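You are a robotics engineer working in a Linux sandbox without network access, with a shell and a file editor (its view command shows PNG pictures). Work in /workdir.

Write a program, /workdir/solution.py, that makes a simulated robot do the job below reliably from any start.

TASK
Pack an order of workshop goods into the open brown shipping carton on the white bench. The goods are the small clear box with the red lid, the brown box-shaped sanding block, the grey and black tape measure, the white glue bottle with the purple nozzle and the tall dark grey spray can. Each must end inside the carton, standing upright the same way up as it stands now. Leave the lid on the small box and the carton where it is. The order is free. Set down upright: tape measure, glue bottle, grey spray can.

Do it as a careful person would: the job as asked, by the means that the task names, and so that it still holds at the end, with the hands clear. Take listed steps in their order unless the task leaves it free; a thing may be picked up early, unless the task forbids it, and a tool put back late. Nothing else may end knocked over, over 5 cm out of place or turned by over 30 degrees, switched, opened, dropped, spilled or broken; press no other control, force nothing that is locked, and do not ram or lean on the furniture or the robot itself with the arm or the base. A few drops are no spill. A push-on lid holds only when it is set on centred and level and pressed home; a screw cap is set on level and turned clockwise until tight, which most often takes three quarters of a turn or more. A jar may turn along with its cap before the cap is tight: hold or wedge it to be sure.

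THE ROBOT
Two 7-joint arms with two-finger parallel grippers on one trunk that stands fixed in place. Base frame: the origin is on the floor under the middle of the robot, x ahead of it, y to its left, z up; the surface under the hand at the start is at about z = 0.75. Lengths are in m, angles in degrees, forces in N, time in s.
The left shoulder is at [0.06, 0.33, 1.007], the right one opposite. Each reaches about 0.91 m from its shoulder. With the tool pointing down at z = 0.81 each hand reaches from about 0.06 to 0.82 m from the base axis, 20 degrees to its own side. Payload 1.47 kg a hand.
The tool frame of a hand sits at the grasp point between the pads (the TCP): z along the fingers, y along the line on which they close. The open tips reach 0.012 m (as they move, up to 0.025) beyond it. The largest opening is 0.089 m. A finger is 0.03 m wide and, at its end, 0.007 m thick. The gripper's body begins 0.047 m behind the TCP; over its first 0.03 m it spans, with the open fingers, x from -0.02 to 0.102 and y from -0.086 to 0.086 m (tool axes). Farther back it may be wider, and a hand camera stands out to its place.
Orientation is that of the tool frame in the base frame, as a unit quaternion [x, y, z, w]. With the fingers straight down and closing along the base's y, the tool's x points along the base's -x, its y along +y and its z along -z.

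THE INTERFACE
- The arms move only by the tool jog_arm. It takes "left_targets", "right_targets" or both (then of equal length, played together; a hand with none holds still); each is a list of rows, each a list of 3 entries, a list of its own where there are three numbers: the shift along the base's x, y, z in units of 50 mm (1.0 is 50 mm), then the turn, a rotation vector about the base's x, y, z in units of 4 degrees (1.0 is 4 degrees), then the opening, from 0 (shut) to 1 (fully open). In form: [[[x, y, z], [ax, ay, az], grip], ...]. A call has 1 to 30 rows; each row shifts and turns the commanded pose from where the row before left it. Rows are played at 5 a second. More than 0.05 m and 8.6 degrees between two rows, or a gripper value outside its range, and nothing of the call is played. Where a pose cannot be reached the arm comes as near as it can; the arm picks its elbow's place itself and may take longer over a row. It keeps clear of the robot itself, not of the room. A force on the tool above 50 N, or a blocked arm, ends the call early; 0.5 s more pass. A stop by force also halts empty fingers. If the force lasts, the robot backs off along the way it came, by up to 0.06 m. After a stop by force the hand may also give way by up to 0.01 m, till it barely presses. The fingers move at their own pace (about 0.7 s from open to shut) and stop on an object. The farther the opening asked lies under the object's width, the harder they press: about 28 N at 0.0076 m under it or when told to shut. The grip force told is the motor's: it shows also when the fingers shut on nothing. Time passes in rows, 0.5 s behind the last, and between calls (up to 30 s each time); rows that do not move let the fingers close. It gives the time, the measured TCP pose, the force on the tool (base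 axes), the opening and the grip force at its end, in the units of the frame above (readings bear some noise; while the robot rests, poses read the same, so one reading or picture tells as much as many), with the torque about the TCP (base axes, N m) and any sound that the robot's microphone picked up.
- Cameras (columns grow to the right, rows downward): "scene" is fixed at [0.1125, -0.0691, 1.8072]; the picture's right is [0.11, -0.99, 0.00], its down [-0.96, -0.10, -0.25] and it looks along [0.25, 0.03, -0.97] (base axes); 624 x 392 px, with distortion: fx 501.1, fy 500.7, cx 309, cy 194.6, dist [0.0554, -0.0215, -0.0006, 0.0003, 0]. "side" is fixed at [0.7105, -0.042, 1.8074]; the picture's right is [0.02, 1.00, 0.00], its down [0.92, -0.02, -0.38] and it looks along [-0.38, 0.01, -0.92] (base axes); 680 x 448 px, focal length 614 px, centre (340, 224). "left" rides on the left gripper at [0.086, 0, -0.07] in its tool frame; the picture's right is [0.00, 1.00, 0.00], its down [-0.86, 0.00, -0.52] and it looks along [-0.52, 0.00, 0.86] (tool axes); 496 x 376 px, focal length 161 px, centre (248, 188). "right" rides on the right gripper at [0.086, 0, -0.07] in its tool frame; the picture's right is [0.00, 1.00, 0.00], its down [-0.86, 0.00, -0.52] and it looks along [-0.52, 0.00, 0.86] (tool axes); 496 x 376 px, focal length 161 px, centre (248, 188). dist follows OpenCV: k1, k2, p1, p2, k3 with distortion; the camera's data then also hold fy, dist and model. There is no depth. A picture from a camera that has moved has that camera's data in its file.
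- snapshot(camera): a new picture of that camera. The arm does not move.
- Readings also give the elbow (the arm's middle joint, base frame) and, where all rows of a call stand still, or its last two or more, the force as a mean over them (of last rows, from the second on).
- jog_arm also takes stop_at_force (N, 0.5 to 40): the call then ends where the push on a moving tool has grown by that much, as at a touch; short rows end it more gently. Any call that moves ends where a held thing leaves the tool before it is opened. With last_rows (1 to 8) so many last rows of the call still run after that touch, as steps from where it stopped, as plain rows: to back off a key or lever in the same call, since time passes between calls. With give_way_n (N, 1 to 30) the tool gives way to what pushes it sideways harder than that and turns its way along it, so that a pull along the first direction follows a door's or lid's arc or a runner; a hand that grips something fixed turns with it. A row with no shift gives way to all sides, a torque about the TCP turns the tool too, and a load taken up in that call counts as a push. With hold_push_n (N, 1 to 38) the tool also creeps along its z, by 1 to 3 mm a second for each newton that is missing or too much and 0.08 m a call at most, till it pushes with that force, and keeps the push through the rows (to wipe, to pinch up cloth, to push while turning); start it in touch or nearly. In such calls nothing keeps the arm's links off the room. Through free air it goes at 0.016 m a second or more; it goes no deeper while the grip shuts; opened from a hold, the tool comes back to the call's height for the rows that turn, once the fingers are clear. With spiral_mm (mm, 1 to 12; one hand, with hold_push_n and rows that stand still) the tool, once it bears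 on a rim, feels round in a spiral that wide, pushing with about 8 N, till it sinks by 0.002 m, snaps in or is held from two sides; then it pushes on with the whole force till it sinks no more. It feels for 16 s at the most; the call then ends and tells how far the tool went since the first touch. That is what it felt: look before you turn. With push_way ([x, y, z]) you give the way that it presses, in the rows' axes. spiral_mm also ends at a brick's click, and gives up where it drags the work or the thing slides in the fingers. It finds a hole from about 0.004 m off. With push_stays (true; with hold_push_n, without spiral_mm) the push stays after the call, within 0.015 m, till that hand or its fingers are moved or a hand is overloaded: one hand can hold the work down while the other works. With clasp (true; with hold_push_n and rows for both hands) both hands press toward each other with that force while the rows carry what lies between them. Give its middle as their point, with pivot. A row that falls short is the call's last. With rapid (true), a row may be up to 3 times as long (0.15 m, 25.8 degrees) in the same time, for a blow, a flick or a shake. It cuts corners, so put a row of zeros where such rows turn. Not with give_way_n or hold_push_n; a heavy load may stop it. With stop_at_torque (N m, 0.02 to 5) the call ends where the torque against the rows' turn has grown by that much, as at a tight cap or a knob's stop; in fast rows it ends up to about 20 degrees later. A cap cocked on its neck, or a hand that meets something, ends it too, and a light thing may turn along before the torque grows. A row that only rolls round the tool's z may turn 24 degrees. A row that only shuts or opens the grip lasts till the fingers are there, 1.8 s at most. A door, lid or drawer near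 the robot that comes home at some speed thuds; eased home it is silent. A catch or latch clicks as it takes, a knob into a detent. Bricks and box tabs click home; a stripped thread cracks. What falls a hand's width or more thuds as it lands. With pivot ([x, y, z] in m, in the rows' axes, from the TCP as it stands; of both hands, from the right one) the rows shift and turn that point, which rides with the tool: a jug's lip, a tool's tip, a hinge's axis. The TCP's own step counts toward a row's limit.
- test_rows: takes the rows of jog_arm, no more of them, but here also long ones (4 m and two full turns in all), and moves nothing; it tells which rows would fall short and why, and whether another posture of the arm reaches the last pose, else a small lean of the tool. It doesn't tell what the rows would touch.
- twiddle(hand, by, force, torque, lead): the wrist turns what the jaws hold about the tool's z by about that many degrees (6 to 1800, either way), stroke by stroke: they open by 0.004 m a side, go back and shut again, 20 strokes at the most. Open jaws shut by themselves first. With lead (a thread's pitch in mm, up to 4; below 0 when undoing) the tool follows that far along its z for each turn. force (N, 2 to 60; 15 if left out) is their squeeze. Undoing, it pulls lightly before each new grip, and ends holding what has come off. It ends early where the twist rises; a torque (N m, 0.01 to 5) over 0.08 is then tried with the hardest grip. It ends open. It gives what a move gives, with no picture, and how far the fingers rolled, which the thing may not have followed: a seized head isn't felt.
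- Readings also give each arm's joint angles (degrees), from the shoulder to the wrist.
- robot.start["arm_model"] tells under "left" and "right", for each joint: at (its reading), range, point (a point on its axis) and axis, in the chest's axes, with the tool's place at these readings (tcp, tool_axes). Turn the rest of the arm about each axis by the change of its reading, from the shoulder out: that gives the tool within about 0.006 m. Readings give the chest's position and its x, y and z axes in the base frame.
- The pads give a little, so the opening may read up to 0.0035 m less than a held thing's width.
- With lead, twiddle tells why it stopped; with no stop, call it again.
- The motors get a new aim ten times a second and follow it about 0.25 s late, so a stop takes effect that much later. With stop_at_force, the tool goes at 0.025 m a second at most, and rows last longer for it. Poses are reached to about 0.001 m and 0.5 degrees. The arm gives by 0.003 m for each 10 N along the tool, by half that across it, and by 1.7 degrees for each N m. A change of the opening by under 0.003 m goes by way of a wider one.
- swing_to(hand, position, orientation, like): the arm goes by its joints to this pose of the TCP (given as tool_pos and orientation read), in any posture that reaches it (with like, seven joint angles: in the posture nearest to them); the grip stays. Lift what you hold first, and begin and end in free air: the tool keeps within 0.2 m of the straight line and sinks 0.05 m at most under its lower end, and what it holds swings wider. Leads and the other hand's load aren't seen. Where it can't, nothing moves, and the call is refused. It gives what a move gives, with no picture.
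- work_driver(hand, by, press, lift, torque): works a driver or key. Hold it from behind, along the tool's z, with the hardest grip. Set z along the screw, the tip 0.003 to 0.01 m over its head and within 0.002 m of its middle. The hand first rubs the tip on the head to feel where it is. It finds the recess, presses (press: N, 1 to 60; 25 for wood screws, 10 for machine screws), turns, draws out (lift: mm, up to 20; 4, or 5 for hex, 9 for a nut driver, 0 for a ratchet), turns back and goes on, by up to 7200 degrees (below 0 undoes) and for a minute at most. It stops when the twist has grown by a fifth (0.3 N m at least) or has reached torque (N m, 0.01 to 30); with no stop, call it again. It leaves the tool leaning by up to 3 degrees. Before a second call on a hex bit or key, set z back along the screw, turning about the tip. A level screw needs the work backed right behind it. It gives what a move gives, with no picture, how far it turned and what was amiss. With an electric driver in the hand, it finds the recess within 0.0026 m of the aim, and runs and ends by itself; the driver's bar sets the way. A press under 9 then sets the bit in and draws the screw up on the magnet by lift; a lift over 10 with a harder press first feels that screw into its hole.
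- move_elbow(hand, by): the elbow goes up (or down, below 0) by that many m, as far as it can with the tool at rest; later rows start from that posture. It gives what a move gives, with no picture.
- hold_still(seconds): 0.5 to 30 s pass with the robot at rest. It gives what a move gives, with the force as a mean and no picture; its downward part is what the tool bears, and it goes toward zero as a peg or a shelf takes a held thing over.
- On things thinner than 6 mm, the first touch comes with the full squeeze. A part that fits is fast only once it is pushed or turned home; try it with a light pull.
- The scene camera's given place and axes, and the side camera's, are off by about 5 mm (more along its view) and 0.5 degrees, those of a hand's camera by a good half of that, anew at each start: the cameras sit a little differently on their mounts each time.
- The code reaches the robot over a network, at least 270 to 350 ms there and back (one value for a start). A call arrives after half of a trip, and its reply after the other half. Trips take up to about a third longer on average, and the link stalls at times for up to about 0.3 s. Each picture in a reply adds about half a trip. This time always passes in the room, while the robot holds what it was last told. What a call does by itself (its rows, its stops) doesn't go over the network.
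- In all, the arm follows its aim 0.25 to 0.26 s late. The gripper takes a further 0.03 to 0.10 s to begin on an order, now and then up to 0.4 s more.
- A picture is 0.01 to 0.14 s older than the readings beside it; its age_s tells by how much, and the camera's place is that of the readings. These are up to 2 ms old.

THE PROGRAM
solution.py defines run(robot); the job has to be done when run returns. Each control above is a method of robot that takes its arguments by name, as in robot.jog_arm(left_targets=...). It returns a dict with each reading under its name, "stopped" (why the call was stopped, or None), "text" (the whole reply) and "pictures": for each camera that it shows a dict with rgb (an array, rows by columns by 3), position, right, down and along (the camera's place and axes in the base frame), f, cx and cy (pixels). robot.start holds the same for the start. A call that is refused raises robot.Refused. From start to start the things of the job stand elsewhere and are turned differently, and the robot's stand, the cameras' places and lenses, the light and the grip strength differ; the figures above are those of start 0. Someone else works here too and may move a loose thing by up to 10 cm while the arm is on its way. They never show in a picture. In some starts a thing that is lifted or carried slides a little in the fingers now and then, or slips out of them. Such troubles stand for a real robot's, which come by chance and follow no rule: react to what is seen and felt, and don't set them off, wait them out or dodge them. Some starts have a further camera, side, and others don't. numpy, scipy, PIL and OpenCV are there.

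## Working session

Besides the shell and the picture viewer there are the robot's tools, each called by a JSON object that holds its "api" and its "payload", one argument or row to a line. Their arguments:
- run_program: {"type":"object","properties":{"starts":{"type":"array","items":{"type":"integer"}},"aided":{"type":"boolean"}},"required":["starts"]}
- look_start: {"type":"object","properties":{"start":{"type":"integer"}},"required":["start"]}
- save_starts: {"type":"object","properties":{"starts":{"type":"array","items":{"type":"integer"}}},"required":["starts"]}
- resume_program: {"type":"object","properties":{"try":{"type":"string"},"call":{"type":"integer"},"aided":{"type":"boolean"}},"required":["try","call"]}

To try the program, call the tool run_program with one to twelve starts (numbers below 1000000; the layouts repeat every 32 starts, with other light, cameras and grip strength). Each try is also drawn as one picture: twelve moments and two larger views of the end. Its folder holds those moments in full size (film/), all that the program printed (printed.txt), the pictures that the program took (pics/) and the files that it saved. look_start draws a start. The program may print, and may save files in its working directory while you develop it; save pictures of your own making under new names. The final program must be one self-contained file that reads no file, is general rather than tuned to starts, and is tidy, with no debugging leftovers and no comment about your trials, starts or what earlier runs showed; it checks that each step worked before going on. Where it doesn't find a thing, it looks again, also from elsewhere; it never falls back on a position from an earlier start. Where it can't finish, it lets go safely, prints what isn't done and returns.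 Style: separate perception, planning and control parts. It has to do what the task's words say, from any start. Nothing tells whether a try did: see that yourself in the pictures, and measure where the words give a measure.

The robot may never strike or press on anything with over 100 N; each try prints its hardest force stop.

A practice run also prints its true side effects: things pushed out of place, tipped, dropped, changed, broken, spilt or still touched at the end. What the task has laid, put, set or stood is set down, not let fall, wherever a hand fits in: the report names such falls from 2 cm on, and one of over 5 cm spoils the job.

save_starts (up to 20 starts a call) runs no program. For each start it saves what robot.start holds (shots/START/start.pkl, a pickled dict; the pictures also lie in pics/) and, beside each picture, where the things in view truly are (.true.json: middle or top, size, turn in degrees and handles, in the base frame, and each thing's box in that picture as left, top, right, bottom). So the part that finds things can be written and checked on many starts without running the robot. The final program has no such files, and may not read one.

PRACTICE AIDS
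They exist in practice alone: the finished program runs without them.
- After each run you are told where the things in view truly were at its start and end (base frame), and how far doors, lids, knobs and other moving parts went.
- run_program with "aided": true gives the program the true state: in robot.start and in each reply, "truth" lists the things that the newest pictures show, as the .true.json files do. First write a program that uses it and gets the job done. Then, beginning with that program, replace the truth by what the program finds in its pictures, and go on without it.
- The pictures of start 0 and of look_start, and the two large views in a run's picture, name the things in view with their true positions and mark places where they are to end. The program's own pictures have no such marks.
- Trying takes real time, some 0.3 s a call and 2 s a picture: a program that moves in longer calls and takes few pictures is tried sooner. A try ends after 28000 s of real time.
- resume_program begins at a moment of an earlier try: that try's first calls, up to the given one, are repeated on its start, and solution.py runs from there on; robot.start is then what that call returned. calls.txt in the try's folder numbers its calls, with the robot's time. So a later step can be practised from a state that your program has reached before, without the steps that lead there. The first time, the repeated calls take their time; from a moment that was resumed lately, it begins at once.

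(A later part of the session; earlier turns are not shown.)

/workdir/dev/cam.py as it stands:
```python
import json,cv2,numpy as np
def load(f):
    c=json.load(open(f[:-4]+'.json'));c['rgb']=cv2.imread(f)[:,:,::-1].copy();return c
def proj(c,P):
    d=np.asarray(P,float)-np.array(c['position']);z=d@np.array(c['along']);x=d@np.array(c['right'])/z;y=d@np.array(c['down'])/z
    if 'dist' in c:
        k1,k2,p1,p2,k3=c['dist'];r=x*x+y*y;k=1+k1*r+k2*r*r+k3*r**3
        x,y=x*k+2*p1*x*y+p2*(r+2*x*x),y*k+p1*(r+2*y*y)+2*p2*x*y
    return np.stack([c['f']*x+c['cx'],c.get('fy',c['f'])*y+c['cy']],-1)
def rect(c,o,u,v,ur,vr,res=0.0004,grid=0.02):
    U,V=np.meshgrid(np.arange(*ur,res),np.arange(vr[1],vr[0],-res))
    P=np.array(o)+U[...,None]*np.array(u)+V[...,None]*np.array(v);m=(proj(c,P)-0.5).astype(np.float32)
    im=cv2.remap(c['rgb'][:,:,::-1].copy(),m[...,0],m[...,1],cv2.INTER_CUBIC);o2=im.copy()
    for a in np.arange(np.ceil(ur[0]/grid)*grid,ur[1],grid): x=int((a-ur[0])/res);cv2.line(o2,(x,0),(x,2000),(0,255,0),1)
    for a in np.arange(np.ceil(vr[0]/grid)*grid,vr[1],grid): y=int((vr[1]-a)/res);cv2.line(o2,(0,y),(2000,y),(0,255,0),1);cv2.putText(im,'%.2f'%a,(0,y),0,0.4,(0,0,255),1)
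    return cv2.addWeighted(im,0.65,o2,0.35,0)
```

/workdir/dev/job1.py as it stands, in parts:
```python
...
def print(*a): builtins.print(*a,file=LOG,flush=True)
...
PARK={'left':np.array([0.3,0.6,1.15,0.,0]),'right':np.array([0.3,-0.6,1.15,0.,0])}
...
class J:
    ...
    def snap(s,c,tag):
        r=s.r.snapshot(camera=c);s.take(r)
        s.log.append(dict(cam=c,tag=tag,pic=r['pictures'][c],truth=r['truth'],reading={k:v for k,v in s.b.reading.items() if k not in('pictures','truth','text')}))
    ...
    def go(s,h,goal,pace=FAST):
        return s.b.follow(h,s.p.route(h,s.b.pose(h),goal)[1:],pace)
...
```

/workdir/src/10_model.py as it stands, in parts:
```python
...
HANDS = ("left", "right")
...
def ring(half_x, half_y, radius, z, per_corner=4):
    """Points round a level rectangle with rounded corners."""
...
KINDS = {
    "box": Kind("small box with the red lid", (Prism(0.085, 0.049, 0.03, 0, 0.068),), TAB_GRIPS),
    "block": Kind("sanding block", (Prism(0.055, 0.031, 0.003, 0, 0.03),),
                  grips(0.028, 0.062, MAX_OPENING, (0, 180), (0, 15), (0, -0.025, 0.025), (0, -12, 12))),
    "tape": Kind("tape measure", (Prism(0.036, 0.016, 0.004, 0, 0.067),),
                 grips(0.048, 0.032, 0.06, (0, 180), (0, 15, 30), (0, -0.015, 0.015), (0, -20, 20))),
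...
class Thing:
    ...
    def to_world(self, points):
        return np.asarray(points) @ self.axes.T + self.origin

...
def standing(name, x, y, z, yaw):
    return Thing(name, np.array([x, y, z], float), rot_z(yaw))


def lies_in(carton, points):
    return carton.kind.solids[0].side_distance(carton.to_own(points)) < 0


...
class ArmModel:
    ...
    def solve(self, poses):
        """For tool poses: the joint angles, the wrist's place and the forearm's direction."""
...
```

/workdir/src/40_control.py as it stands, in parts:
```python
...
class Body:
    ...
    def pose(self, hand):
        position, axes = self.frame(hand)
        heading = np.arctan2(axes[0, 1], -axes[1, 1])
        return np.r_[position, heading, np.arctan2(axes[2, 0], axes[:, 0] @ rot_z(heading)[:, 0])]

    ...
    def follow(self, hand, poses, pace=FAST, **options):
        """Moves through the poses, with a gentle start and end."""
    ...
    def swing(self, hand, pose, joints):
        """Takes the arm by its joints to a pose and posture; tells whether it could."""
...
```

```bash
cd /workdir; grep -H -A1 -B2 -E "TROUBLE|no p" runs/01[2-9]*/log.txt | cut -c6-260; grep MOVED runs/01[2-9]*/log.txt | cut -c6-200
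```

```text
012_start1/log.txt-211 shut [0.35  0.358 0.932 1.553 0.258] w 0.052 gf 27.1 F [0.3, 0.6, 1.3]  
012_start1/log.txt-213 lifted ([0.347, 0.349, 0.857], -13.0, 0) [0.328 0.306 1.095 1.556 0.278] w 0.0 gf 14.5 F [-1.0, -0.6, 3.2] stopped in row 9 (right hand): the held thing left the tool; the commanded pose is now the 
012_start1/log.txt:TROUBLE
012_start1/log.txt-([0.347, 0.349, 0.857], -13.0, 0)

012_start1/log.txt-231 shut [0.346 0.348 0.932 1.602 0.264] w 0.0521 gf 27.8 F [1.0, -0.3, -0.2]  
012_start1/log.txt-233 lifted ([0.349, 0.352, 0.857], -13.0, 0) [0.33  0.314 1.078 1.612 0.267] w 0.0001 gf 15.7 F [-0.9, -0.3, 2.4] stopped in row 8 (right hand): the held thing left the tool; the commanded pose is now the 
012_start1/log.txt:TROUBLE
012_start1/log.txt-([0.349, 0.352, 0.857], -13.0, 0)

012_start1/log.txt-([0.691, -0.102, 0.864], -100.0, 0)
012_start1/log.txt-281 up ([0.691, -0.102, 0.863], -100.0, 0) [ 0.694 -0.101  0.756] [ 0.653 -0.117  1.184  0.004  0.263] w 0.0719 gf 0.1 F [1.6, 0.3, 0.3]  
012_start1/log.txt:no pick ['block']

012_start11/log.txt-66 low [ 0.639 -0.156  0.888 -1.906 -0.003] w 0.0501 gf 26.8 F [-0.4, -0.1, -0.5] stopped in row 20 (right hand): the force on the tool changed by as much as was asked; the 
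012_start11/log.txt-([0.608, -0.245, 0.858], 71.0, 0)
012_start11/log.txt:TROUBLE
012_start11/log.txt-([0.608, -0.245, 0.858], 71.0, 0)

012_start17/log.txt-133 shut [ 0.373 -0.067  0.797  2.536  0.001] w 0.0322 gf 27.5 F [0.0, 0.8, 0.9]  
012_start17/log.txt-136 lifted ([0.408, -0.021, 0.766], 152.0, 90) [ 0.374 -0.067  0.995  2.528 -0.001] w 0.0 gf 20.4 F [-1.1, 0.1, 0.3] stopped in row 10 (right hand): the held thing left the tool; the commanded pose is now th 
012_start17/log.txt:TROUBLE
012_start17/log.txt-([0.408, -0.021, 0.766], 152.0, 90)

012_start28/log.txt-59 low [ 0.673 -0.203  0.888  0.052  0.   ] w 0.05 gf 27.0 F [0.1, -0.6, 0.9] stopped in row 20 (right hand): the force on the tool changed by as much as was asked; the 
012_start28/log.txt-([0.767, -0.198, 0.857], -177.0, 1)
012_start28/log.txt:TROUBLE
012_start28/log.txt-([0.767, -0.198, 0.857], -177.0, 1)

012_start5/log.txt-164 low [ 0.682 -0.292  0.888  1.415  0.001] w 0.0322 gf 28.1 F [0.5, 0.2, -1.0] stopped in row 19 (right hand): the force on the tool changed by as much as was asked; the 
012_start5/log.txt-([0.682, -0.293, 0.873], 81.0, 1)
012_start5/log.txt:TROUBLE
012_start5/log.txt-([0.682, -0.293, 0.873], 81.0, 1)

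012_start9/log.txt-194 shut [0.435 0.224 0.905 1.171 0.26 ] w 0.0292 gf 27.0 F [-0.9, 1.0, -0.8]  
012_start9/log.txt-197 lifted ([0.518, 0.319, 0.771], 147.0, 90) [0.431 0.22  1.122 1.17  0.264] w 0.0 gf 19.2 F [0.2, 0.2, 0.8] stopped in row 11 (right hand): the held thing left the tool; the commanded pose is now th 
012_start9/log.txt:TROUBLE
012_start9/log.txt-([0.518, 0.319, 0.771], 147.0, 90)
012_start1/log.txt:MOVED3 block [ 0.379 -0.134  0.75 ] [ 0.422 -0.204  0.75 ]
```

```bash
cd /workdir; ls runs/012_start28/pics | tr '\n' ' '; cat dev/grid.py; A=$(ls runs/012_start28/pics/*side.png | tail -2 | head -1); B=$(ls runs/012_start5/pics/*side.png | tail -2 | head -1); C=$(ls runs/012_start9/pics/*right.png | tail -1); D=$(ls runs/012_start17/pics/*right.png | tail -1); python3 dev/grid.py tmp/g.png 2 1 $A $B $C $D; grep -h -E "low|touch" runs/012_start{1,16,22,9,17}/log.txt | cut -c1-110 | head -50
```

```text
000_left.json 000_left.png 000_right.json 000_right.png 000_scene.json 000_scene.png 000_side.json 000_side.png 006_scene.json 006_scene.png 007_side.json 007_side.png 009_left.json 009_left.png 013_right.json 013_right.png 016_right.json 016_right.png 018_right.json 018_right.png 021_right.json 021_right.png 025_right.json 025_right.png 026_scene.json 026_scene.png 029_right.json 029_right.png 032_right.json 032_right.png 033_right.json 033_right.png 034_scene.json 034_scene.png 035_side.json 035_side.png 037_scene.json 037_scene.png 038_side.json 038_side.png import sys,cv2,numpy as np
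out,cols,sc=sys.argv[1],int(sys.argv[2]),float(sys.argv[3])
ims=[cv2.resize(cv2.imread(f),None,fx=sc,fy=sc,interpolation=cv2.INTER_CUBIC if sc>1 else cv2.INTER_AREA) for f in sys.argv[4:]]
H=max(i.shape[0] for i in ims);W=max(i.shape[1] for i in ims)
ims=[cv2.copyMakeBorder(i,0,H-i.shape[0],0,W-i.shape[1],0) for i in ims]
for i,f in zip(ims,sys.argv[4:]): cv2.putText(i,f.split('/')[-1][:-4],(5,15),0,0.5,(0,255,255),1)
while len(ims)%cols: ims.append(ims[0]*0)
cv2.imwrite(out,np.vstack([np.hstack(ims[i:i+cols]) for i in range(0,len(ims),cols)]))
66 low [ 0.606 -0.066  0.83  -1.836 -0.002] w 0.0502 gf 26.9 F [-0.1, -0.2, -0.5]  
70 touch [ 0.607 -0.067  0.816  4.451  0.   ] [ 0.608 -0.068  0.817 -1.836  0.008] w 0.0502 gf 27.7 F [-0.5, -
139 low [ 0.569 -0.013  0.816 -0.78  -0.004] w 0.0319 gf 27.9 F [0.2, -1.1, -3.3]  
141 touch [ 0.569 -0.014  0.804 -0.785  0.   ] [ 0.57  -0.014  0.806 -0.78  -0.004] w 0.0319 gf 27.4 F [0.2, -
186 low [ 0.681 -0.186  0.922 -0.53   0.53 ] w 0.0295 gf 27.9 F [-0.5, 0.5, -3.5]  
188 touch [ 0.681 -0.185  0.911 -0.524  0.524] [ 0.682 -0.187  0.915 -0.521  0.519] w 0.0295 gf 28.0 F [0.4, 0
272 low [ 0.694 -0.102  0.95  -0.003  0.259] w 0.0516 gf 27.1 F [0.9, -0.3, -3.0]  
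275 touch [ 0.694 -0.101  0.938  0.     0.262] [ 0.693 -0.102  0.936 -0.004  0.261] w 0.0516 gf 27.0 F [0.1, -
66 low [ 0.647 -0.016  0.828  1.837 -0.002] w 0.05 gf 27.5 F [0.1, 0.1, -1.1]  
69 touch [ 0.645 -0.017  0.816  1.833  0.   ] [ 0.646 -0.017  0.817  1.836 -0.003] w 0.05 gf 28.2 F [-1.0, -0.
120 low [ 0.595  0.032  0.795 -2.093 -0.002] w 0.0616 gf 27.5 F [-0.1, 0.6, -1.2]  
123 touch [0.595 0.033 0.784 4.189 0.   ] [ 0.595  0.033  0.784 -2.093 -0.004] w 0.0616 gf 28.2 F [1.1, 0.2, 0
165 low [ 0.57  -0.135  0.818  0.79  -0.006] w 0.0317 gf 27.9 F [-0.3, 0.4, -3.5]  
168 touch [ 0.571 -0.135  0.804  0.785  0.   ] [ 0.57  -0.135  0.803  0.79   0.002] w 0.0317 gf 27.6 F [-0.2, 
206 low [0.679 0.034 0.922 0.524 0.522] w 0.0292 gf 28.0 F [0.2, 1.1, -2.4]  
209 touch [0.681 0.033 0.911 0.524 0.524] [0.681 0.033 0.911 0.524 0.522] w 0.0292 gf 28.0 F [1.3, 0.2, -2.1] 
248 low [ 0.558 -0.062  0.949 -0.003  0.263] w 0.0513 gf 27.8 F [-0.4, -1.5, -3.0]  
251 touch [ 0.559 -0.065  0.938  0.     0.262] [ 0.558 -0.065  0.939 -0.004  0.263] w 0.0513 gf 27.6 F [0.8, 0
66 low [ 0.608 -0.117  0.829 -1.835 -0.003] w 0.05 gf 27.2 F [0.5, 0.3, -0.8]  
69 touch [ 0.607 -0.117  0.816  4.451  0.   ] [ 0.607 -0.117  0.817 -1.837  0.007] w 0.05 gf 27.6 F [0.5, 0.1,
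108 low [ 0.645 -0.066  0.797 -1.045  0.001] w 0.0622 gf 27.4 F [-0.7, -0.4, 0.8]  
111 touch [ 0.645 -0.067  0.784 -1.047  0.   ] [ 0.645 -0.067  0.784 -1.045 -0.001] w 0.0622 gf 28.1 F [0.6, -
156 low [ 0.667 -0.228  0.814  2.613  0.004] w 0.0317 gf 27.9 F [0.3, 0.3, -1.6]  
159 touch [ 0.668 -0.227  0.804  2.618  0.   ] [ 0.668 -0.227  0.804  2.622 -0.001] w 0.0317 gf 27.3 F [-0.6, 
204 low [ 0.559 -0.08   0.924 -0.006 -0.004] w 0.0293 gf 27.5 F [0.7, -0.6, -3.0]  
207 touch [ 0.559 -0.081  0.911  0.     0.   ] [ 0.558 -0.081  0.911 -0.     0.002] w 0.0293 gf 28.0 F [0.2, 0
247 low [ 0.695 -0.166  0.95  -0.001  0.526] w 0.0518 gf 27.9 F [0.2, -0.3, -3.3]  
250 touch [ 0.694 -0.165  0.938  0.     0.524] [ 0.693 -0.165  0.939  0.001  0.52 ] w 0.0518 gf 28.0 F [0.0, 0
62 low [ 0.611 -0.169  0.827 -0.261  0.004] w 0.05 gf 26.8 F [-0.5, -0.4, -0.7]  
65 touch [ 0.611 -0.167  0.816 -0.262  0.   ] [ 0.611 -0.168  0.816 -0.259  0.006] w 0.05 gf 26.6 F [0.9, -0.3
107 low [ 0.562 -0.105  0.798 -0.786 -0.002] w 0.0619 gf 26.5 F [0.3, -0.3, -0.3]  
110 touch [ 0.561 -0.105  0.784 -0.785  0.   ] [ 0.562 -0.106  0.791 -0.786 -0.004] w 0.0619 gf 27.1 F [-0.1, 
168 low [ 0.711 -0.094  0.816 -1.832 -0.003] w 0.032 gf 26.8 F [0.2, -0.4, -2.8]  
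170 touch [ 0.711 -0.095  0.804 -1.833  0.   ] [ 0.712 -0.095  0.813 -1.832 -0.006] w 0.032 gf 26.7 F [-0.3, 1
61 low [ 0.699 -0.192  0.828 -0.124  0.006] w 0.0502 gf 27.5 F [0.1, -0.4, -1.0]  
64 touch [ 0.697 -0.192  0.816  6.161  0.   ] [ 0.698 -0.193  0.818 -0.116  0.01 ] w 0.0502 gf 27.6 F [0.3, 0.
105 low [ 0.633 -0.217  0.797 -0.907 -0.001] w 0.0623 gf 27.9 F [0.0, -0.1, -0.7]  
108 touch [ 0.632 -0.219  0.784  5.376  0.   ] [ 0.631 -0.219  0.783 -0.909  0.002] w 0.0623 gf 27.6 F [0.7, -
```

View /workdir/tmp/g.png

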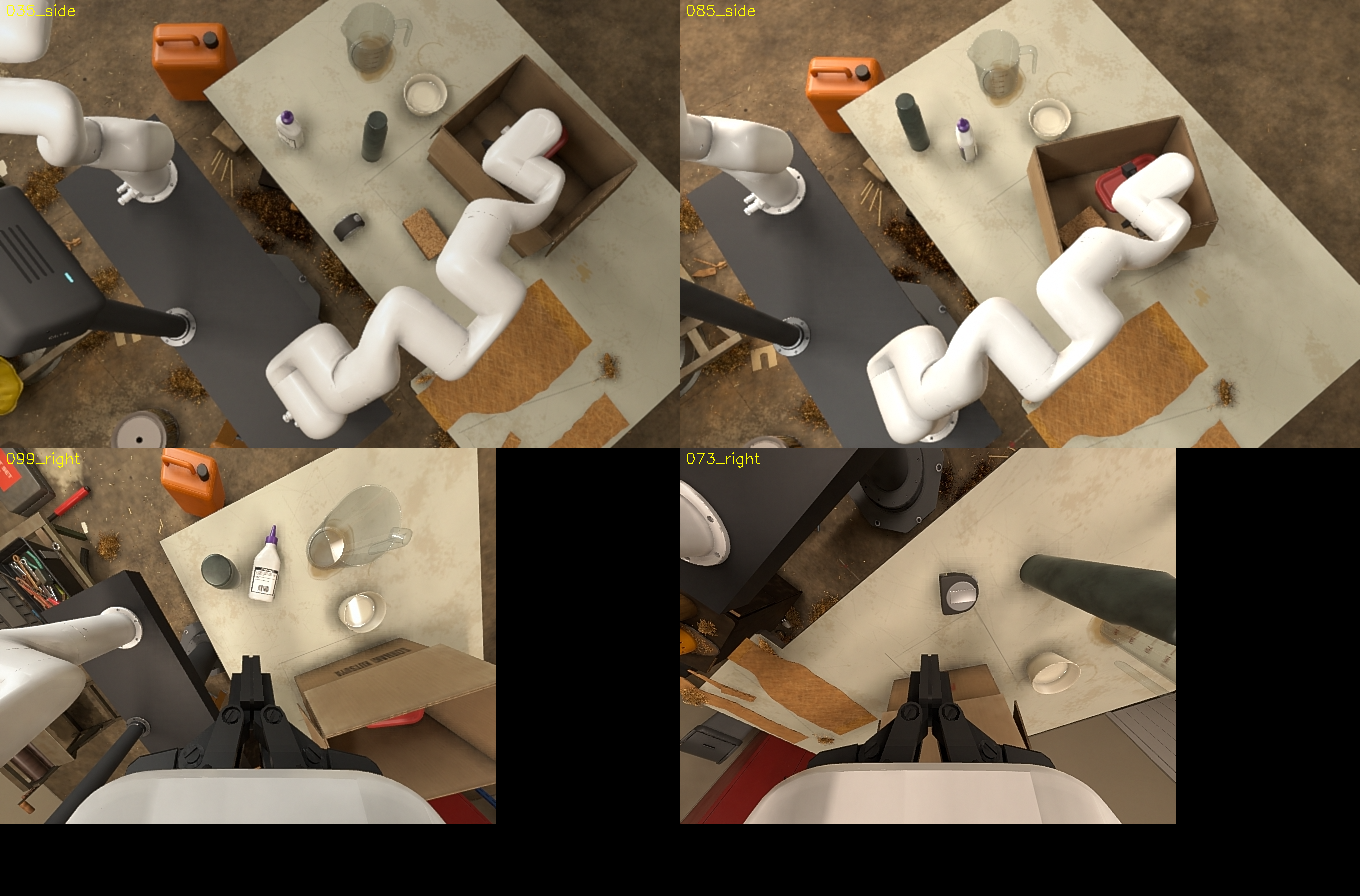

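```bash
cd /workdir; cat > dev/e8.py <<'EOF'
def run(robot):
    j=J(robot);b=j.b;h='right'
    for k in HANDS:
        p=b.pose(k);p[2]=max(p[2],1.15);b.follow(k,[p]);b.swing(k,PARK[k],j.arms[k].solve(PARK[k])[0])
    j.snap('scene','');j.snap('side','');c=j.W['carton'];key=round(c.origin[1],2)
    phi,ds={-0.2:(180,[.022,.03,.04,.05,.06,.07,.08]),-0.1:(135,[.04,.05,.06,.07,.08,.09]),-0.05:(90,[.042,.05,.06,.07,.08,.09,.1]),-0.15:(45,[.04,.05,.06,.07,.08,.09,.1,.11]),-0.21:(180,[.03,.04,.05,.06,.07,.08])}[key]
    n=c.axes[:,1]*np.sign(c.axes[0,1]);wall=-n if phi>=90 else n
    heading=np.arctan2(wall[1],wall[0])-np.radians(phi);b.opening[h]=0.05;z=1.02
    for i,d in enumerate(ds):
        p=np.r_[c.origin+wall*(0.1205-d),heading,0];p[2]=z
        if i==0: q=p.copy();q[2]=1.1;j.go(h,q)
        b.follow(h,[p]);q=p.copy();q[2]=0.79
        st=b.follow(h,[q],0.004,stop_at_force=2.0);cur=b.pose(h)
        builtins.print(phi,d,'stop' if st else 'free','behind TCP %.3f'%(0.97-cur[2]),b.reading[h+'_force'])
        z=cur[2]+0.012;p[2]=z;b.follow(h,[p])
        if not st: break
    p[2]=1.05;b.follow(h,[p])
EOF
cat src/10_model.py src/30_plan.py src/40_control.py dev/job1.py dev/e8.py > solution.py
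```

```text
(no output)
```

{"api": "run_program", "payload": {
  "starts": [0,1,16,22],
  "aided": true
}}

```text
start 0: the program ran to its end; ended at 54 s after 24 calls; force stops 0; side effects: none; picture: runs/013_start0/film.png
truly, at the start (base frame, m): peg box middle [0.35, -0.34, 0.78], turned -90.0 degrees; carton top [0.594, -0.203, 0.756], turned 92.0 degrees; sanding block middle [0.353, -0.14, 0.765], turned 138.0 degrees; tape measure middle [0.484, 0.075, 0.783], turned -174.0 degrees; glue bottle middle [0.409, 0.128, 0.837], turned -90.0 degrees; grey primer can middle [0.371, 0.274, 0.857], turned 56.0 degrees; lid middle [0.35, -0.34, 0.809], turned -90.0 degrees; open cardboard box middle [0.597, -0.201, 0.86], turned 92.0 degrees; measuring jug middle [0.685, 0.24, 0.822], turned -30.0 degrees; latex dish middle [0.7, 0.065, 0.775], turned -90.0 degrees; tiny coir wisp middle [0.266, -0.448, 0.754]
truly, at the end (base frame, m): peg box middle [0.35, -0.34, 0.78], turned -90.0 degrees; carton top [0.592, -0.203, 0.756], turned 92.0 degrees; sanding block middle [0.353, -0.14, 0.765], turned 138.0 degrees; tape measure middle [0.484, 0.075, 0.783], turned -174.0 degrees; glue bottle middle [0.409, 0.128, 0.837], turned -90.0 degrees; grey primer can middle [0.371, 0.274, 0.857], turned 56.0 degrees; open cardboard box middle [0.594, -0.201, 0.86], turned 92.0 degrees; lid middle [0.35, -0.34, 0.809], turned -90.0 degrees; latex dish middle [0.7, 0.065, 0.775], turned -90.0 degrees
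180 0.022 stop behind TCP 0.075 [0.1, 0.2, -0.5]
180 0.03 stop behind TCP 0.082 [-0.3, 0.1, 0.3]
180 0.04 stop behind TCP 0.082 [0.4, -0.1, 1.7]
180 0.05 stop behind TCP 0.082 [0.1, 0.5, 0.8]
180 0.06 free behind TCP 0.179 [-0.1, -0.2, 0.2]

start 1: the program ran to its end; ended at 45 s after 18 calls; force stops 0; side effects: none; picture: runs/013_start1/film.png
truly, at the start (base frame, m): peg box middle [0.35, -0.29, 0.78], turned -90.0 degrees; carton top [0.62, -0.101, 0.756], turned -90.0 degrees; sanding block middle [0.379, -0.134, 0.765], turned -29.0 degrees; tape measure middle [0.405, 0.143, 0.783], turned -102.0 degrees; glue bottle middle [0.433, 0.255, 0.837], turned -175.0 degrees; grey primer can middle [0.35, 0.356, 0.857], turned -16.0 degrees; lid middle [0.35, -0.29, 0.809], turned -90.0 degrees; open cardboard box middle [0.617, -0.104, 0.86], turned -90.0 degrees; tiny coir wisp middle [0.266, -0.398, 0.754]; pale coir ply middle [0.415, -0.479, 0.752], its own corners [[0.246, -0.415, 0.752], [0.249, -0.514, 0.752], [0.582, -0.576, 0.752], [0.587, -0.393, 0.752]], 100% lying open; long coir sheet middle [0.425, -0.479, 0.751], its own corners [[0.226, -0.414, 0.751], [0.228, -0.514, 0.751], [0.622, -0.576, 0.751], [0.629, -0.396, 0.751]], 100% lying open
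truly, at the end (base frame, m): peg box middle [0.35, -0.29, 0.78], turned -90.0 degrees; carton top [0.619, -0.101, 0.756], turned -90.0 degrees; sanding block middle [0.379, -0.134, 0.765], turned -29.0 degrees; tape measure middle [0.405, 0.143, 0.783], turned -102.0 degrees; glue bottle middle [0.433, 0.255, 0.837], turned -175.0 degrees; grey primer can middle [0.35, 0.356, 0.857], turned -16.0 degrees; open cardboard box middle [0.616, -0.103, 0.86], turned -90.0 degrees; lid middle [0.35, -0.29, 0.809], turned -90.0 degrees; latex dish middle [0.7, 0.116, 0.775], turned -90.0 degrees
135 0.04 stop behind TCP 0.031 [-0.5, 0.0, 0.3]
135 0.05 stop behind TCP 0.043 [0.2, -0.1, 0.5]
135 0.06 free behind TCP 0.180 [-0.3, -0.2, -0.1]

start 16: the program ran to its end; ended at 55 s after 24 calls; force stops 0; side effects: none; picture: runs/013_start16/film.png
truly, at the start (base frame, m): peg box middle [0.35, -0.24, 0.78], turned -90.0 degrees; carton top [0.62, -0.051, 0.756], turned -90.0 degrees; sanding block middle [0.399, -0.072, 0.765], turned -14.0 degrees; tape measure middle [0.331, 0.244, 0.783], turned 98.0 degrees; glue bottle middle [0.54, 0.231, 0.837], turned 79.0 degrees; grey primer can middle [0.347, 0.359, 0.857], turned 124.0 degrees; lid middle [0.35, -0.24, 0.809], turned -90.0 degrees; open cardboard box middle [0.617, -0.054, 0.86], turned -90.0 degrees; measuring jug middle [0.685, 0.34, 0.822], turned -30.0 degrees; latex dish middle [0.7, 0.166, 0.775], turned -90.0 degrees; tiny coir wisp middle [0.266, -0.348, 0.754]
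truly, at the end (base frame, m): peg box middle [0.35, -0.24, 0.78], turned -90.0 degrees; carton top [0.619, -0.051, 0.756], turned -90.0 degrees; sanding block middle [0.399, -0.072, 0.765], turned -14.0 degrees; tape measure middle [0.331, 0.244, 0.783], turned 98.0 degrees; glue bottle middle [0.54, 0.231, 0.837], turned 79.0 degrees; grey primer can middle [0.347, 0.359, 0.857], turned 124.0 degrees; open cardboard box middle [0.616, -0.053, 0.86], turned -90.0 degrees; latex dish middle [0.7, 0.166, 0.775], turned -90.0 degrees; lid middle [0.35, -0.24, 0.809], turned -90.0 degrees
90 0.042 stop behind TCP 0.022 [-0.2, -0.8, -0.4]
90 0.05 stop behind TCP 0.029 [0.0, -0.5, 0.2]
90 0.06 stop behind TCP 0.039 [0.3, -0.9, 0.0]
90 0.07 stop behind TCP 0.046 [1.8, -1.1, 0.3]
90 0.08 free behind TCP 0.178 [0.6, -0.7, 0.7]

start 22: the program ran to its end; ended at 61 s after 27 calls; force stops 0; side effects: none; picture: runs/013_start22/film.png
truly, at the start (base frame, m): peg box middle [0.35, -0.34, 0.78], turned -90.0 degrees; carton top [0.62, -0.151, 0.756], turned -90.0 degrees; sanding block middle [0.39, -0.162, 0.765], turned 45.0 degrees; tape measure middle [0.399, -0.046, 0.783], turned -164.0 degrees; glue bottle middle [0.436, 0.163, 0.837], turned 33.0 degrees; grey primer can middle [0.437, 0.357, 0.857], turned 64.0 degrees; open cardboard box middle [0.617, -0.154, 0.86], turned -90.0 degrees; lid middle [0.35, -0.34, 0.809], turned -90.0 degrees; measuring jug middle [0.685, 0.24, 0.822], turned -30.0 degrees; latex dish middle [0.7, 0.066, 0.775], turned -90.0 degrees; tiny coir wisp middle [0.266, -0.448, 0.754]
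truly, at the end (base frame, m): peg box middle [0.35, -0.34, 0.78], turned -90.0 degrees; carton top [0.622, -0.152, 0.756], turned -90.0 degrees; sanding block middle [0.39, -0.162, 0.765], turned 45.0 degrees; tape measure middle [0.399, -0.046, 0.783], turned -164.0 degrees; glue bottle middle [0.436, 0.163, 0.837], turned 33.0 degrees; grey primer can middle [0.437, 0.357, 0.857], turned 64.0 degrees; open cardboard box middle [0.619, -0.154, 0.86], turned -90.0 degrees; latex dish middle [0.7, 0.066, 0.775], turned -90.0 degrees; lid middle [0.35, -0.34, 0.809], turned -90.0 degrees
45 0.04 stop behind TCP 0.027 [-0.9, -1.3, 0.8]
45 0.05 stop behind TCP 0.042 [0.1, -0.3, 0.7]
45 0.06 stop behind TCP 0.066 [-0.3, -0.2, 1.0]
45 0.07 stop behind TCP 0.066 [-0.9, -0.1, 1.5]
45 0.08 stop behind TCP 0.077 [-0.2, 1.2, 0.1]
45 0.09 free behind TCP 0.180 [-0.3, -1.1, 0.2]
```

```bash
cd /workdir; cat > dev/data.py <<'EOF'
import pickle,glob,numpy as np,cv2,sys
def loadrun(d): return pickle.load(open(d+'/log.pkl','rb'))
def sheet(ims,cols,out,sc=1.0,labels=None):
    ims=[cv2.resize(np.ascontiguousarray(i[:,:,::-1]),None,fx=sc,fy=sc,interpolation=cv2.INTER_AREA if sc<=1 else cv2.INTER_CUBIC) for i in ims]
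    H=max(i.shape[0] for i in ims);W=max(i.shape[1] for i in ims)
    ims=[cv2.copyMakeBorder(i,0,H-i.shape[0],0,W-i.shape[1],0) for i in ims]
    for i,l in zip(ims,labels or []): cv2.putText(i,l,(4,13),0,0.45,(0,255,255),1)
    while len(ims)%cols: ims.append(ims[0]*0)
    cv2.imwrite(out,np.vstack([np.hstack(ims[i:i+cols]) for i in range(0,len(ims),cols)]))
EOF
python3 - <<'EOF'
exec(open('dev/data.py').read())
L=loadrun('runs/012_start22')['log']
L=[e for e in L if e['cam'] in('left','right') and e['tag'].split()[0] in('survey','hover','near','at','placed')]
sheet([e['pic']['rgb'][:330] for e in L[:20]],4,'tmp/g.png',0.8,[e['tag'] for e in L])
EOF
```

```text
(no output)
```

View /workdir/tmp/g.png

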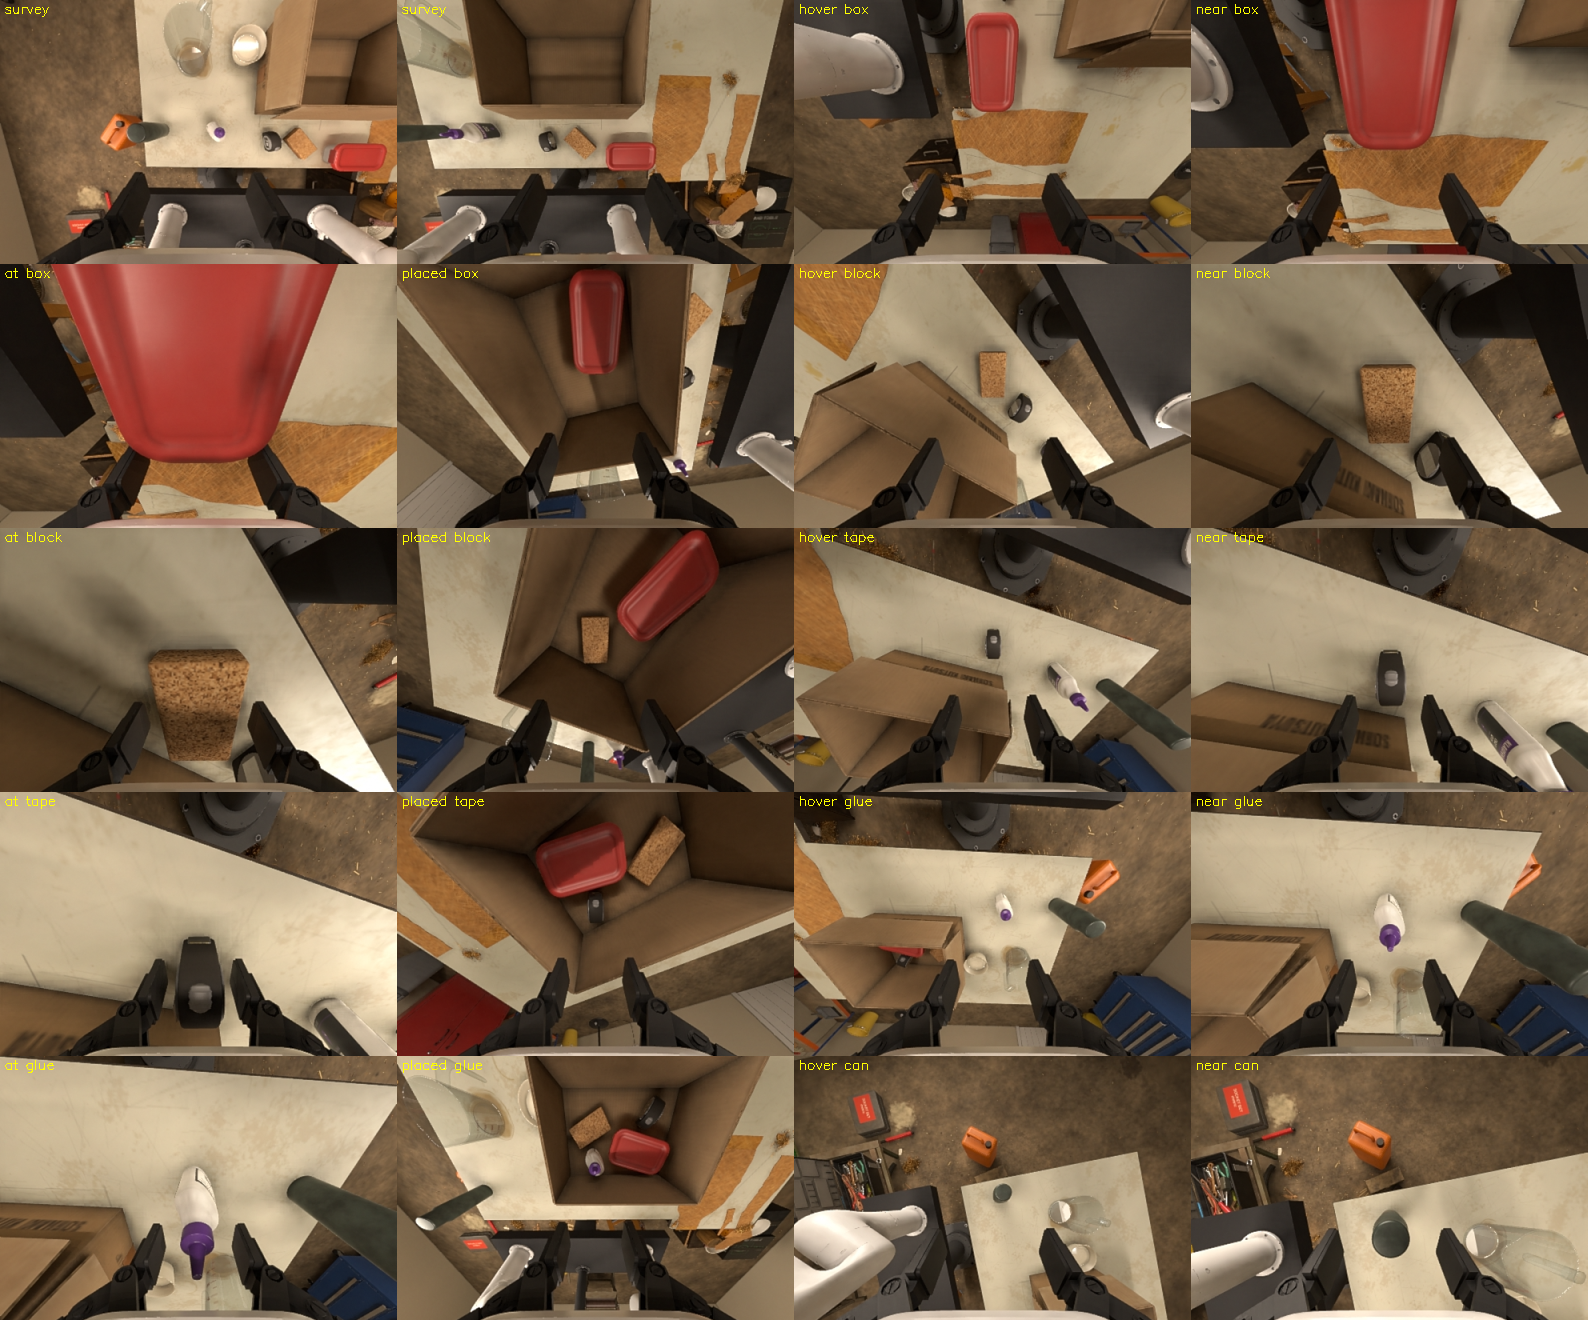

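```bash
cd /workdir; python3 - <<'EOF'
exec(open('dev/data.py').read());exec(open('dev/cam.py').read())
ims=[]
def R(f,o,u,ur,vr,v=(0,0,1)):
    return rect(load(f),o,u,v,ur,vr,res=0.0003,grid=0.01)[:,:,::-1]
a=np.radians(-174);u=[np.cos(a),np.sin(a),0];n=np.array([np.sin(a),-np.cos(a),0])
for k in('021','023'): ims.append(R(f'runs/010_start0/pics/{k}_left.png',np.array([0.484,0.075,0.75])+0.016*n,u,(-0.06,0.06),(-0.02,0.1)))
a=np.radians(152)
ims.append(R('runs/012_start17/pics/073_right.png',[0.408,-0.021,0.782],[np.cos(a),np.sin(a),0],(-0.06,0.06),(-0.06,0.06),[-np.sin(a),np.cos(a),0]))
sheet(ims,3,'tmp/g.png')
a=np.radians(147)
ims=[R('runs/012_start9/pics/099_right.png',[0.518,0.319,0.771],[-np.sin(a),np.cos(a),0],(-0.12,0.12),(-0.06,0.06),[np.cos(a),np.sin(a),0]),load('runs/010_start0/pics/026_left.png')['rgb']]
sheet(ims,2,'tmp/g2.png')
cv2.imwrite('tmp/g.png',np.vstack([cv2.imread('tmp/g.png'),cv2.imread('tmp/g2.png')[:,:1200]]))
EOF
```

```text
(no output)
```

View /workdir/tmp/g.png

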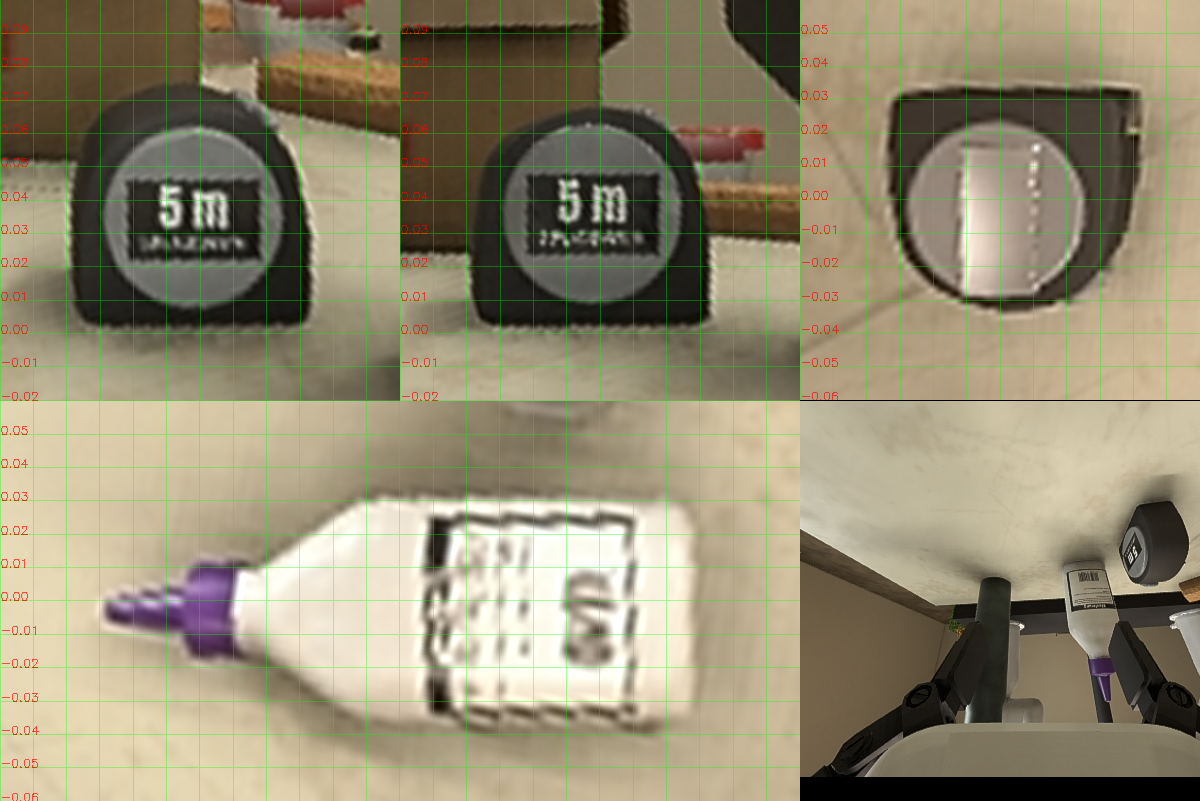

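```bash
cd /workdir; cat > dev/colstat.py <<'EOF'
exec(open('/workdir/src/10_model.py').read());exec(open('/workdir/dev/data.py').read());exec(open('/workdir/dev/cam.py').read())
NM={'peg box':'box','sanding block':'block','tape measure':'tape','glue bottle':'glue','grey primer can':'can','carton':'carton'}
def things(tr):
    W={}
    for t in tr:
        if t['name'] in NM and t.get('tilt',0)<5:
            n=NM[t['name']];c=t.get('centre',t.get('top'))
            W[n]=standing(n,c[0],c[1],0.75 if n=='carton' else c[2]-KINDS[n].height/2+(0.004 if n=='box' else 0),np.radians(t['yaw']))
    return W
def loft(*r): return np.vstack([ring(*a) for a in r])
D=np.array([[0.035*np.cos(a),y,0.033+0.034*np.sin(a)] for a in np.linspace(0,np.pi,9) for y in(-.015,.015)]+[[x,y,0] for x in(-.036,.036) for y in(-.015,.015)])
PARTS={'box':[('red',loft((.085,.049,.028,.053),(.083,.047,.028,.068)))],'block':[('cork',loft((.055,.031,.002,0),(.055,.031,.002,.03)))],'tape':[('black',D)],
'glue':[('white',loft((.033,.021,.016,0),(.033,.021,.016,.095),(.012,.012,.012,.134))),('purple',loft((.015,.015,.015,.136),(.015,.015,.015,.15),(.004,.004,.004,.175)))],
'can':[('green',loft((.026,.026,.026,0),(.026,.026,.026,.172),(.022,.022,.022,.215)))],'carton':[('brown',loft((.167,.127,0,0),(.18,.14,0,.1),(.167,.127,0,.22)))]}
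def hull(c,P):
    d=(P-np.array(c['position']))@np.array(c['along']);m=np.zeros(c['rgb'].shape[:2],np.uint8)
    if d.min()>0.02: cv2.fillConvexPoly(m,cv2.convexHull((proj(c,P)-.5).round().astype(np.int32)),1)
    return m
def white(c):
    g=np.stack(np.meshgrid(np.arange(.3,.8,.02),np.arange(-.4,.4,.02),[.75]),-1).reshape(-1,3);u=proj(c,g).astype(int)
    u=u[(u[:,0]>=0)&(u[:,0]<496)&(u[:,1]>=0)&(u[:,1]<215)];p=c['rgb'][u[:,1],u[:,0]].astype(float)
    return np.median(p[p[:,2]>np.percentile(p[:,2],60)],0)
def feat(rgb,w):
    l=np.log((cv2.GaussianBlur(rgb.astype(np.float32),(0,0),.7)+6)/(w+6).astype(np.float32));return np.dstack([l.mean(2),l[...,0]-l[...,1],l[...,2]-l[...,1]])
if __name__=='__main__':
  S={};rng=np.random.default_rng(0)
  for d in sorted(glob.glob('runs/01[12]_*')):
    L=loadrun(d)['log'];wh={e['cam']:white(e['pic']) for e in L if e['tag']=='survey'};print(d,wh);W={}
    for e in L:
        W.update(things(e['truth']))
        if e['cam'] not in wh or e['tag'].split()[0] not in('survey','hover','near','placed'): continue
        c=e['pic'];F=feat(c['rgb'],wh[e['cam']]);seen=things(e['truth'])
        M={k:hull(c,W[n].to_world(P)) for n in W for k,P in PARTS[n]};ok=np.zeros_like(M['red']);ok[:215]=1
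        def add(k,m):
            p=F[m>0]
            if len(p): S.setdefault(k,[]).append(p[rng.integers(0,len(p),min(len(p),150))])
        K=np.ones((7,7),np.uint8)
        for n in seen:
          for k,P in PARTS[n]:
            inn=n!='carton' and lies_in(W['carton'],W[n].origin)
            if inn and not lies_in(W['carton'],np.array(c['position'])): continue
            o=sum(M[j] for j in M if j!=k and not(j=='brown' and inn) and not(k=='purple' and j=='white'))
            add(k+('_in' if inn else ''),cv2.erode(M[k],K)*ok*(cv2.dilate(o,K)==0))
        free=ok*(cv2.dilate(sum(M.values()),K)==0)
        add('bench',free*hull(c,np.array([[x,y,.75] for x in(.29,.58) for y in(-.33,.42)])))
        y0=loadrun(d)['start']['truth'] if 0 else None
        for t in e['truth']:
            if t['name']=='pale coir ply': add('coir',free*cv2.erode(hull(c,np.array(t['corners'])),K))
        add('other',free*(hull(c,np.array([[x,y,.75] for x in(.25,.9) for y in(-.7,.5)]))==0))
  S={k:np.vstack(v) for k,v in S.items()};pickle.dump(S,open('tmp/S.pkl','wb'))
  np.set_printoptions(precision=2,suppress=True)
  for k in sorted(S): print('%-10s'%k,len(S[k]),*np.percentile(S[k],[3,25,50,75,97],axis=0).T)
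  col={'red':(0,0,255),'cork':(0,160,255),'black':(0,0,0),'white':(255,200,0),'purple':(255,0,160),'green':(0,160,0),'brown':(40,70,110),'bench':(150,150,150),'coir':(0,230,230),'other':(225,225,225)}
  im=np.full((700,1400,3),255,np.uint8)
  for k in ['other','brown','bench','coir']+[k for k in S if k not in('other','brown','bench','coir')]:
    for p in S[k][rng.integers(0,len(S[k]),2500)]:
        cv2.circle(im,(int(200+p[1]*400),int(400-p[2]*330)),1,col[k.split('_')[0]],-1);cv2.circle(im,(int(900+p[1]*400),int(100-p[0]*220)),1,col[k.split('_')[0]],-1)
  cv2.imwrite('tmp/g.png',im)
EOF
python3 dev/colstat.py
```

```text
runs/011_start0 {'left': array([184., 174., 146.]), 'right': array([207., 185., 154.])}
runs/012_start1 {'left': array([226., 195., 157.]), 'right': array([167., 155., 130.])}
runs/012_start11 {'left': array([236., 227., 199.]), 'right': array([250., 250., 224.])}
runs/012_start16 {'left': array([212., 199., 167.]), 'right': array([231. , 203.5, 167. ])}
runs/012_start17 {'left': array([188., 178., 149.]), 'right': array([202., 181., 148.])}
runs/012_start22 {'left': array([224., 198., 161.]), 'right': array([198.5, 179. , 148. ])}
runs/012_start28 {'left': array([207., 187., 154.]), 'right': array([230., 215., 183.])}
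runs/012_start5 {'left': array([192., 178., 151.]), 'right': array([237., 222., 186.])}
runs/012_start9 {'left': array([205., 191., 159.]), 'right': array([222.5, 205. , 172. ])}
bench      13800 [-1.45 -0.18 -0.03  0.05  0.16] [-0.05 -0.02 -0.    0.01  0.25] [-0.28 -0.02 -0.01  0.    0.04]
black      7141 [-1.72 -1.29 -1.03 -0.84 -0.21] [-0.02  0.01  0.03  0.05  0.12] [-0.16 -0.01  0.03  0.05  0.1 ]
black_in   1110 [-2.04 -1.67 -1.45 -1.17 -0.54] [-0.    0.03  0.05  0.07  0.17] [-0.14 -0.02  0.01  0.04  0.09]
brown      8593 [-1.77 -1.2  -0.87 -0.62 -0.27] [0.04 0.16 0.19 0.22 0.32] [-0.42 -0.26 -0.21 -0.18 -0.05]
coir       4414 [-0.85 -0.67 -0.59 -0.53 -0.38] [0.14 0.29 0.3  0.32 0.34] [-0.5  -0.46 -0.44 -0.43 -0.19]
cork       6868 [-1.22 -0.5  -0.39 -0.32 -0.21] [0.18 0.22 0.24 0.26 0.33] [-0.42 -0.32 -0.3  -0.28 -0.23]
cork_in    2193 [-1.07 -0.88 -0.67 -0.55 -0.4 ] [0.21 0.25 0.27 0.28 0.31] [-0.39 -0.33 -0.31 -0.29 -0.26]
green      8249 [-1.36 -1.19 -1.07 -0.83 -0.55] [-0.11 -0.09 -0.07 -0.05 -0.02] [-0.09 -0.06 -0.03  0.02  0.05]
green_in   450 [-1.48 -0.84 -0.79 -0.73 -0.47] [-0.1  -0.09 -0.09 -0.08  0.15] [-0.1   0.02  0.02  0.03  0.04]
other      17250 [-2.12 -1.13 -0.83 -0.49  0.03] [-0.03  0.01  0.1   0.15  0.32] [-0.46 -0.18 -0.12 -0.01  0.11]
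purple     3115 [-1.13 -0.94 -0.73 -0.55 -0.06] [0.04 0.28 0.35 0.4  0.47] [0.17 0.6  0.7  0.77 0.86]
purple_in  248 [-1.32 -1.16 -0.92 -0.69 -0.4 ] [0.16 0.31 0.4  0.48 0.56] [0.44 0.67 0.78 0.88 0.94]
red        5400 [-1.04 -0.84 -0.74 -0.65 -0.37] [0.49 0.73 0.83 0.93 1.03] [-0.03  0.    0.03  0.04  0.07]
red_in     3454 [-1.44 -1.22 -0.99 -0.82 -0.51] [0.45 0.74 0.87 0.94 1.05] [-0.07 -0.02  0.01  0.04  0.08]
white      5821 [-1.41 -0.39 -0.16  0.06  0.26] [-0.09 -0.02  0.    0.02  0.21] [-0.21 -0.    0.04  0.07  0.17]
white_in   312 [-1.25 -0.62 -0.38 -0.24 -0.04] [-0.02  0.01  0.04  0.08  0.17] [-0.19 -0.01  0.02  0.04  0.06]
```

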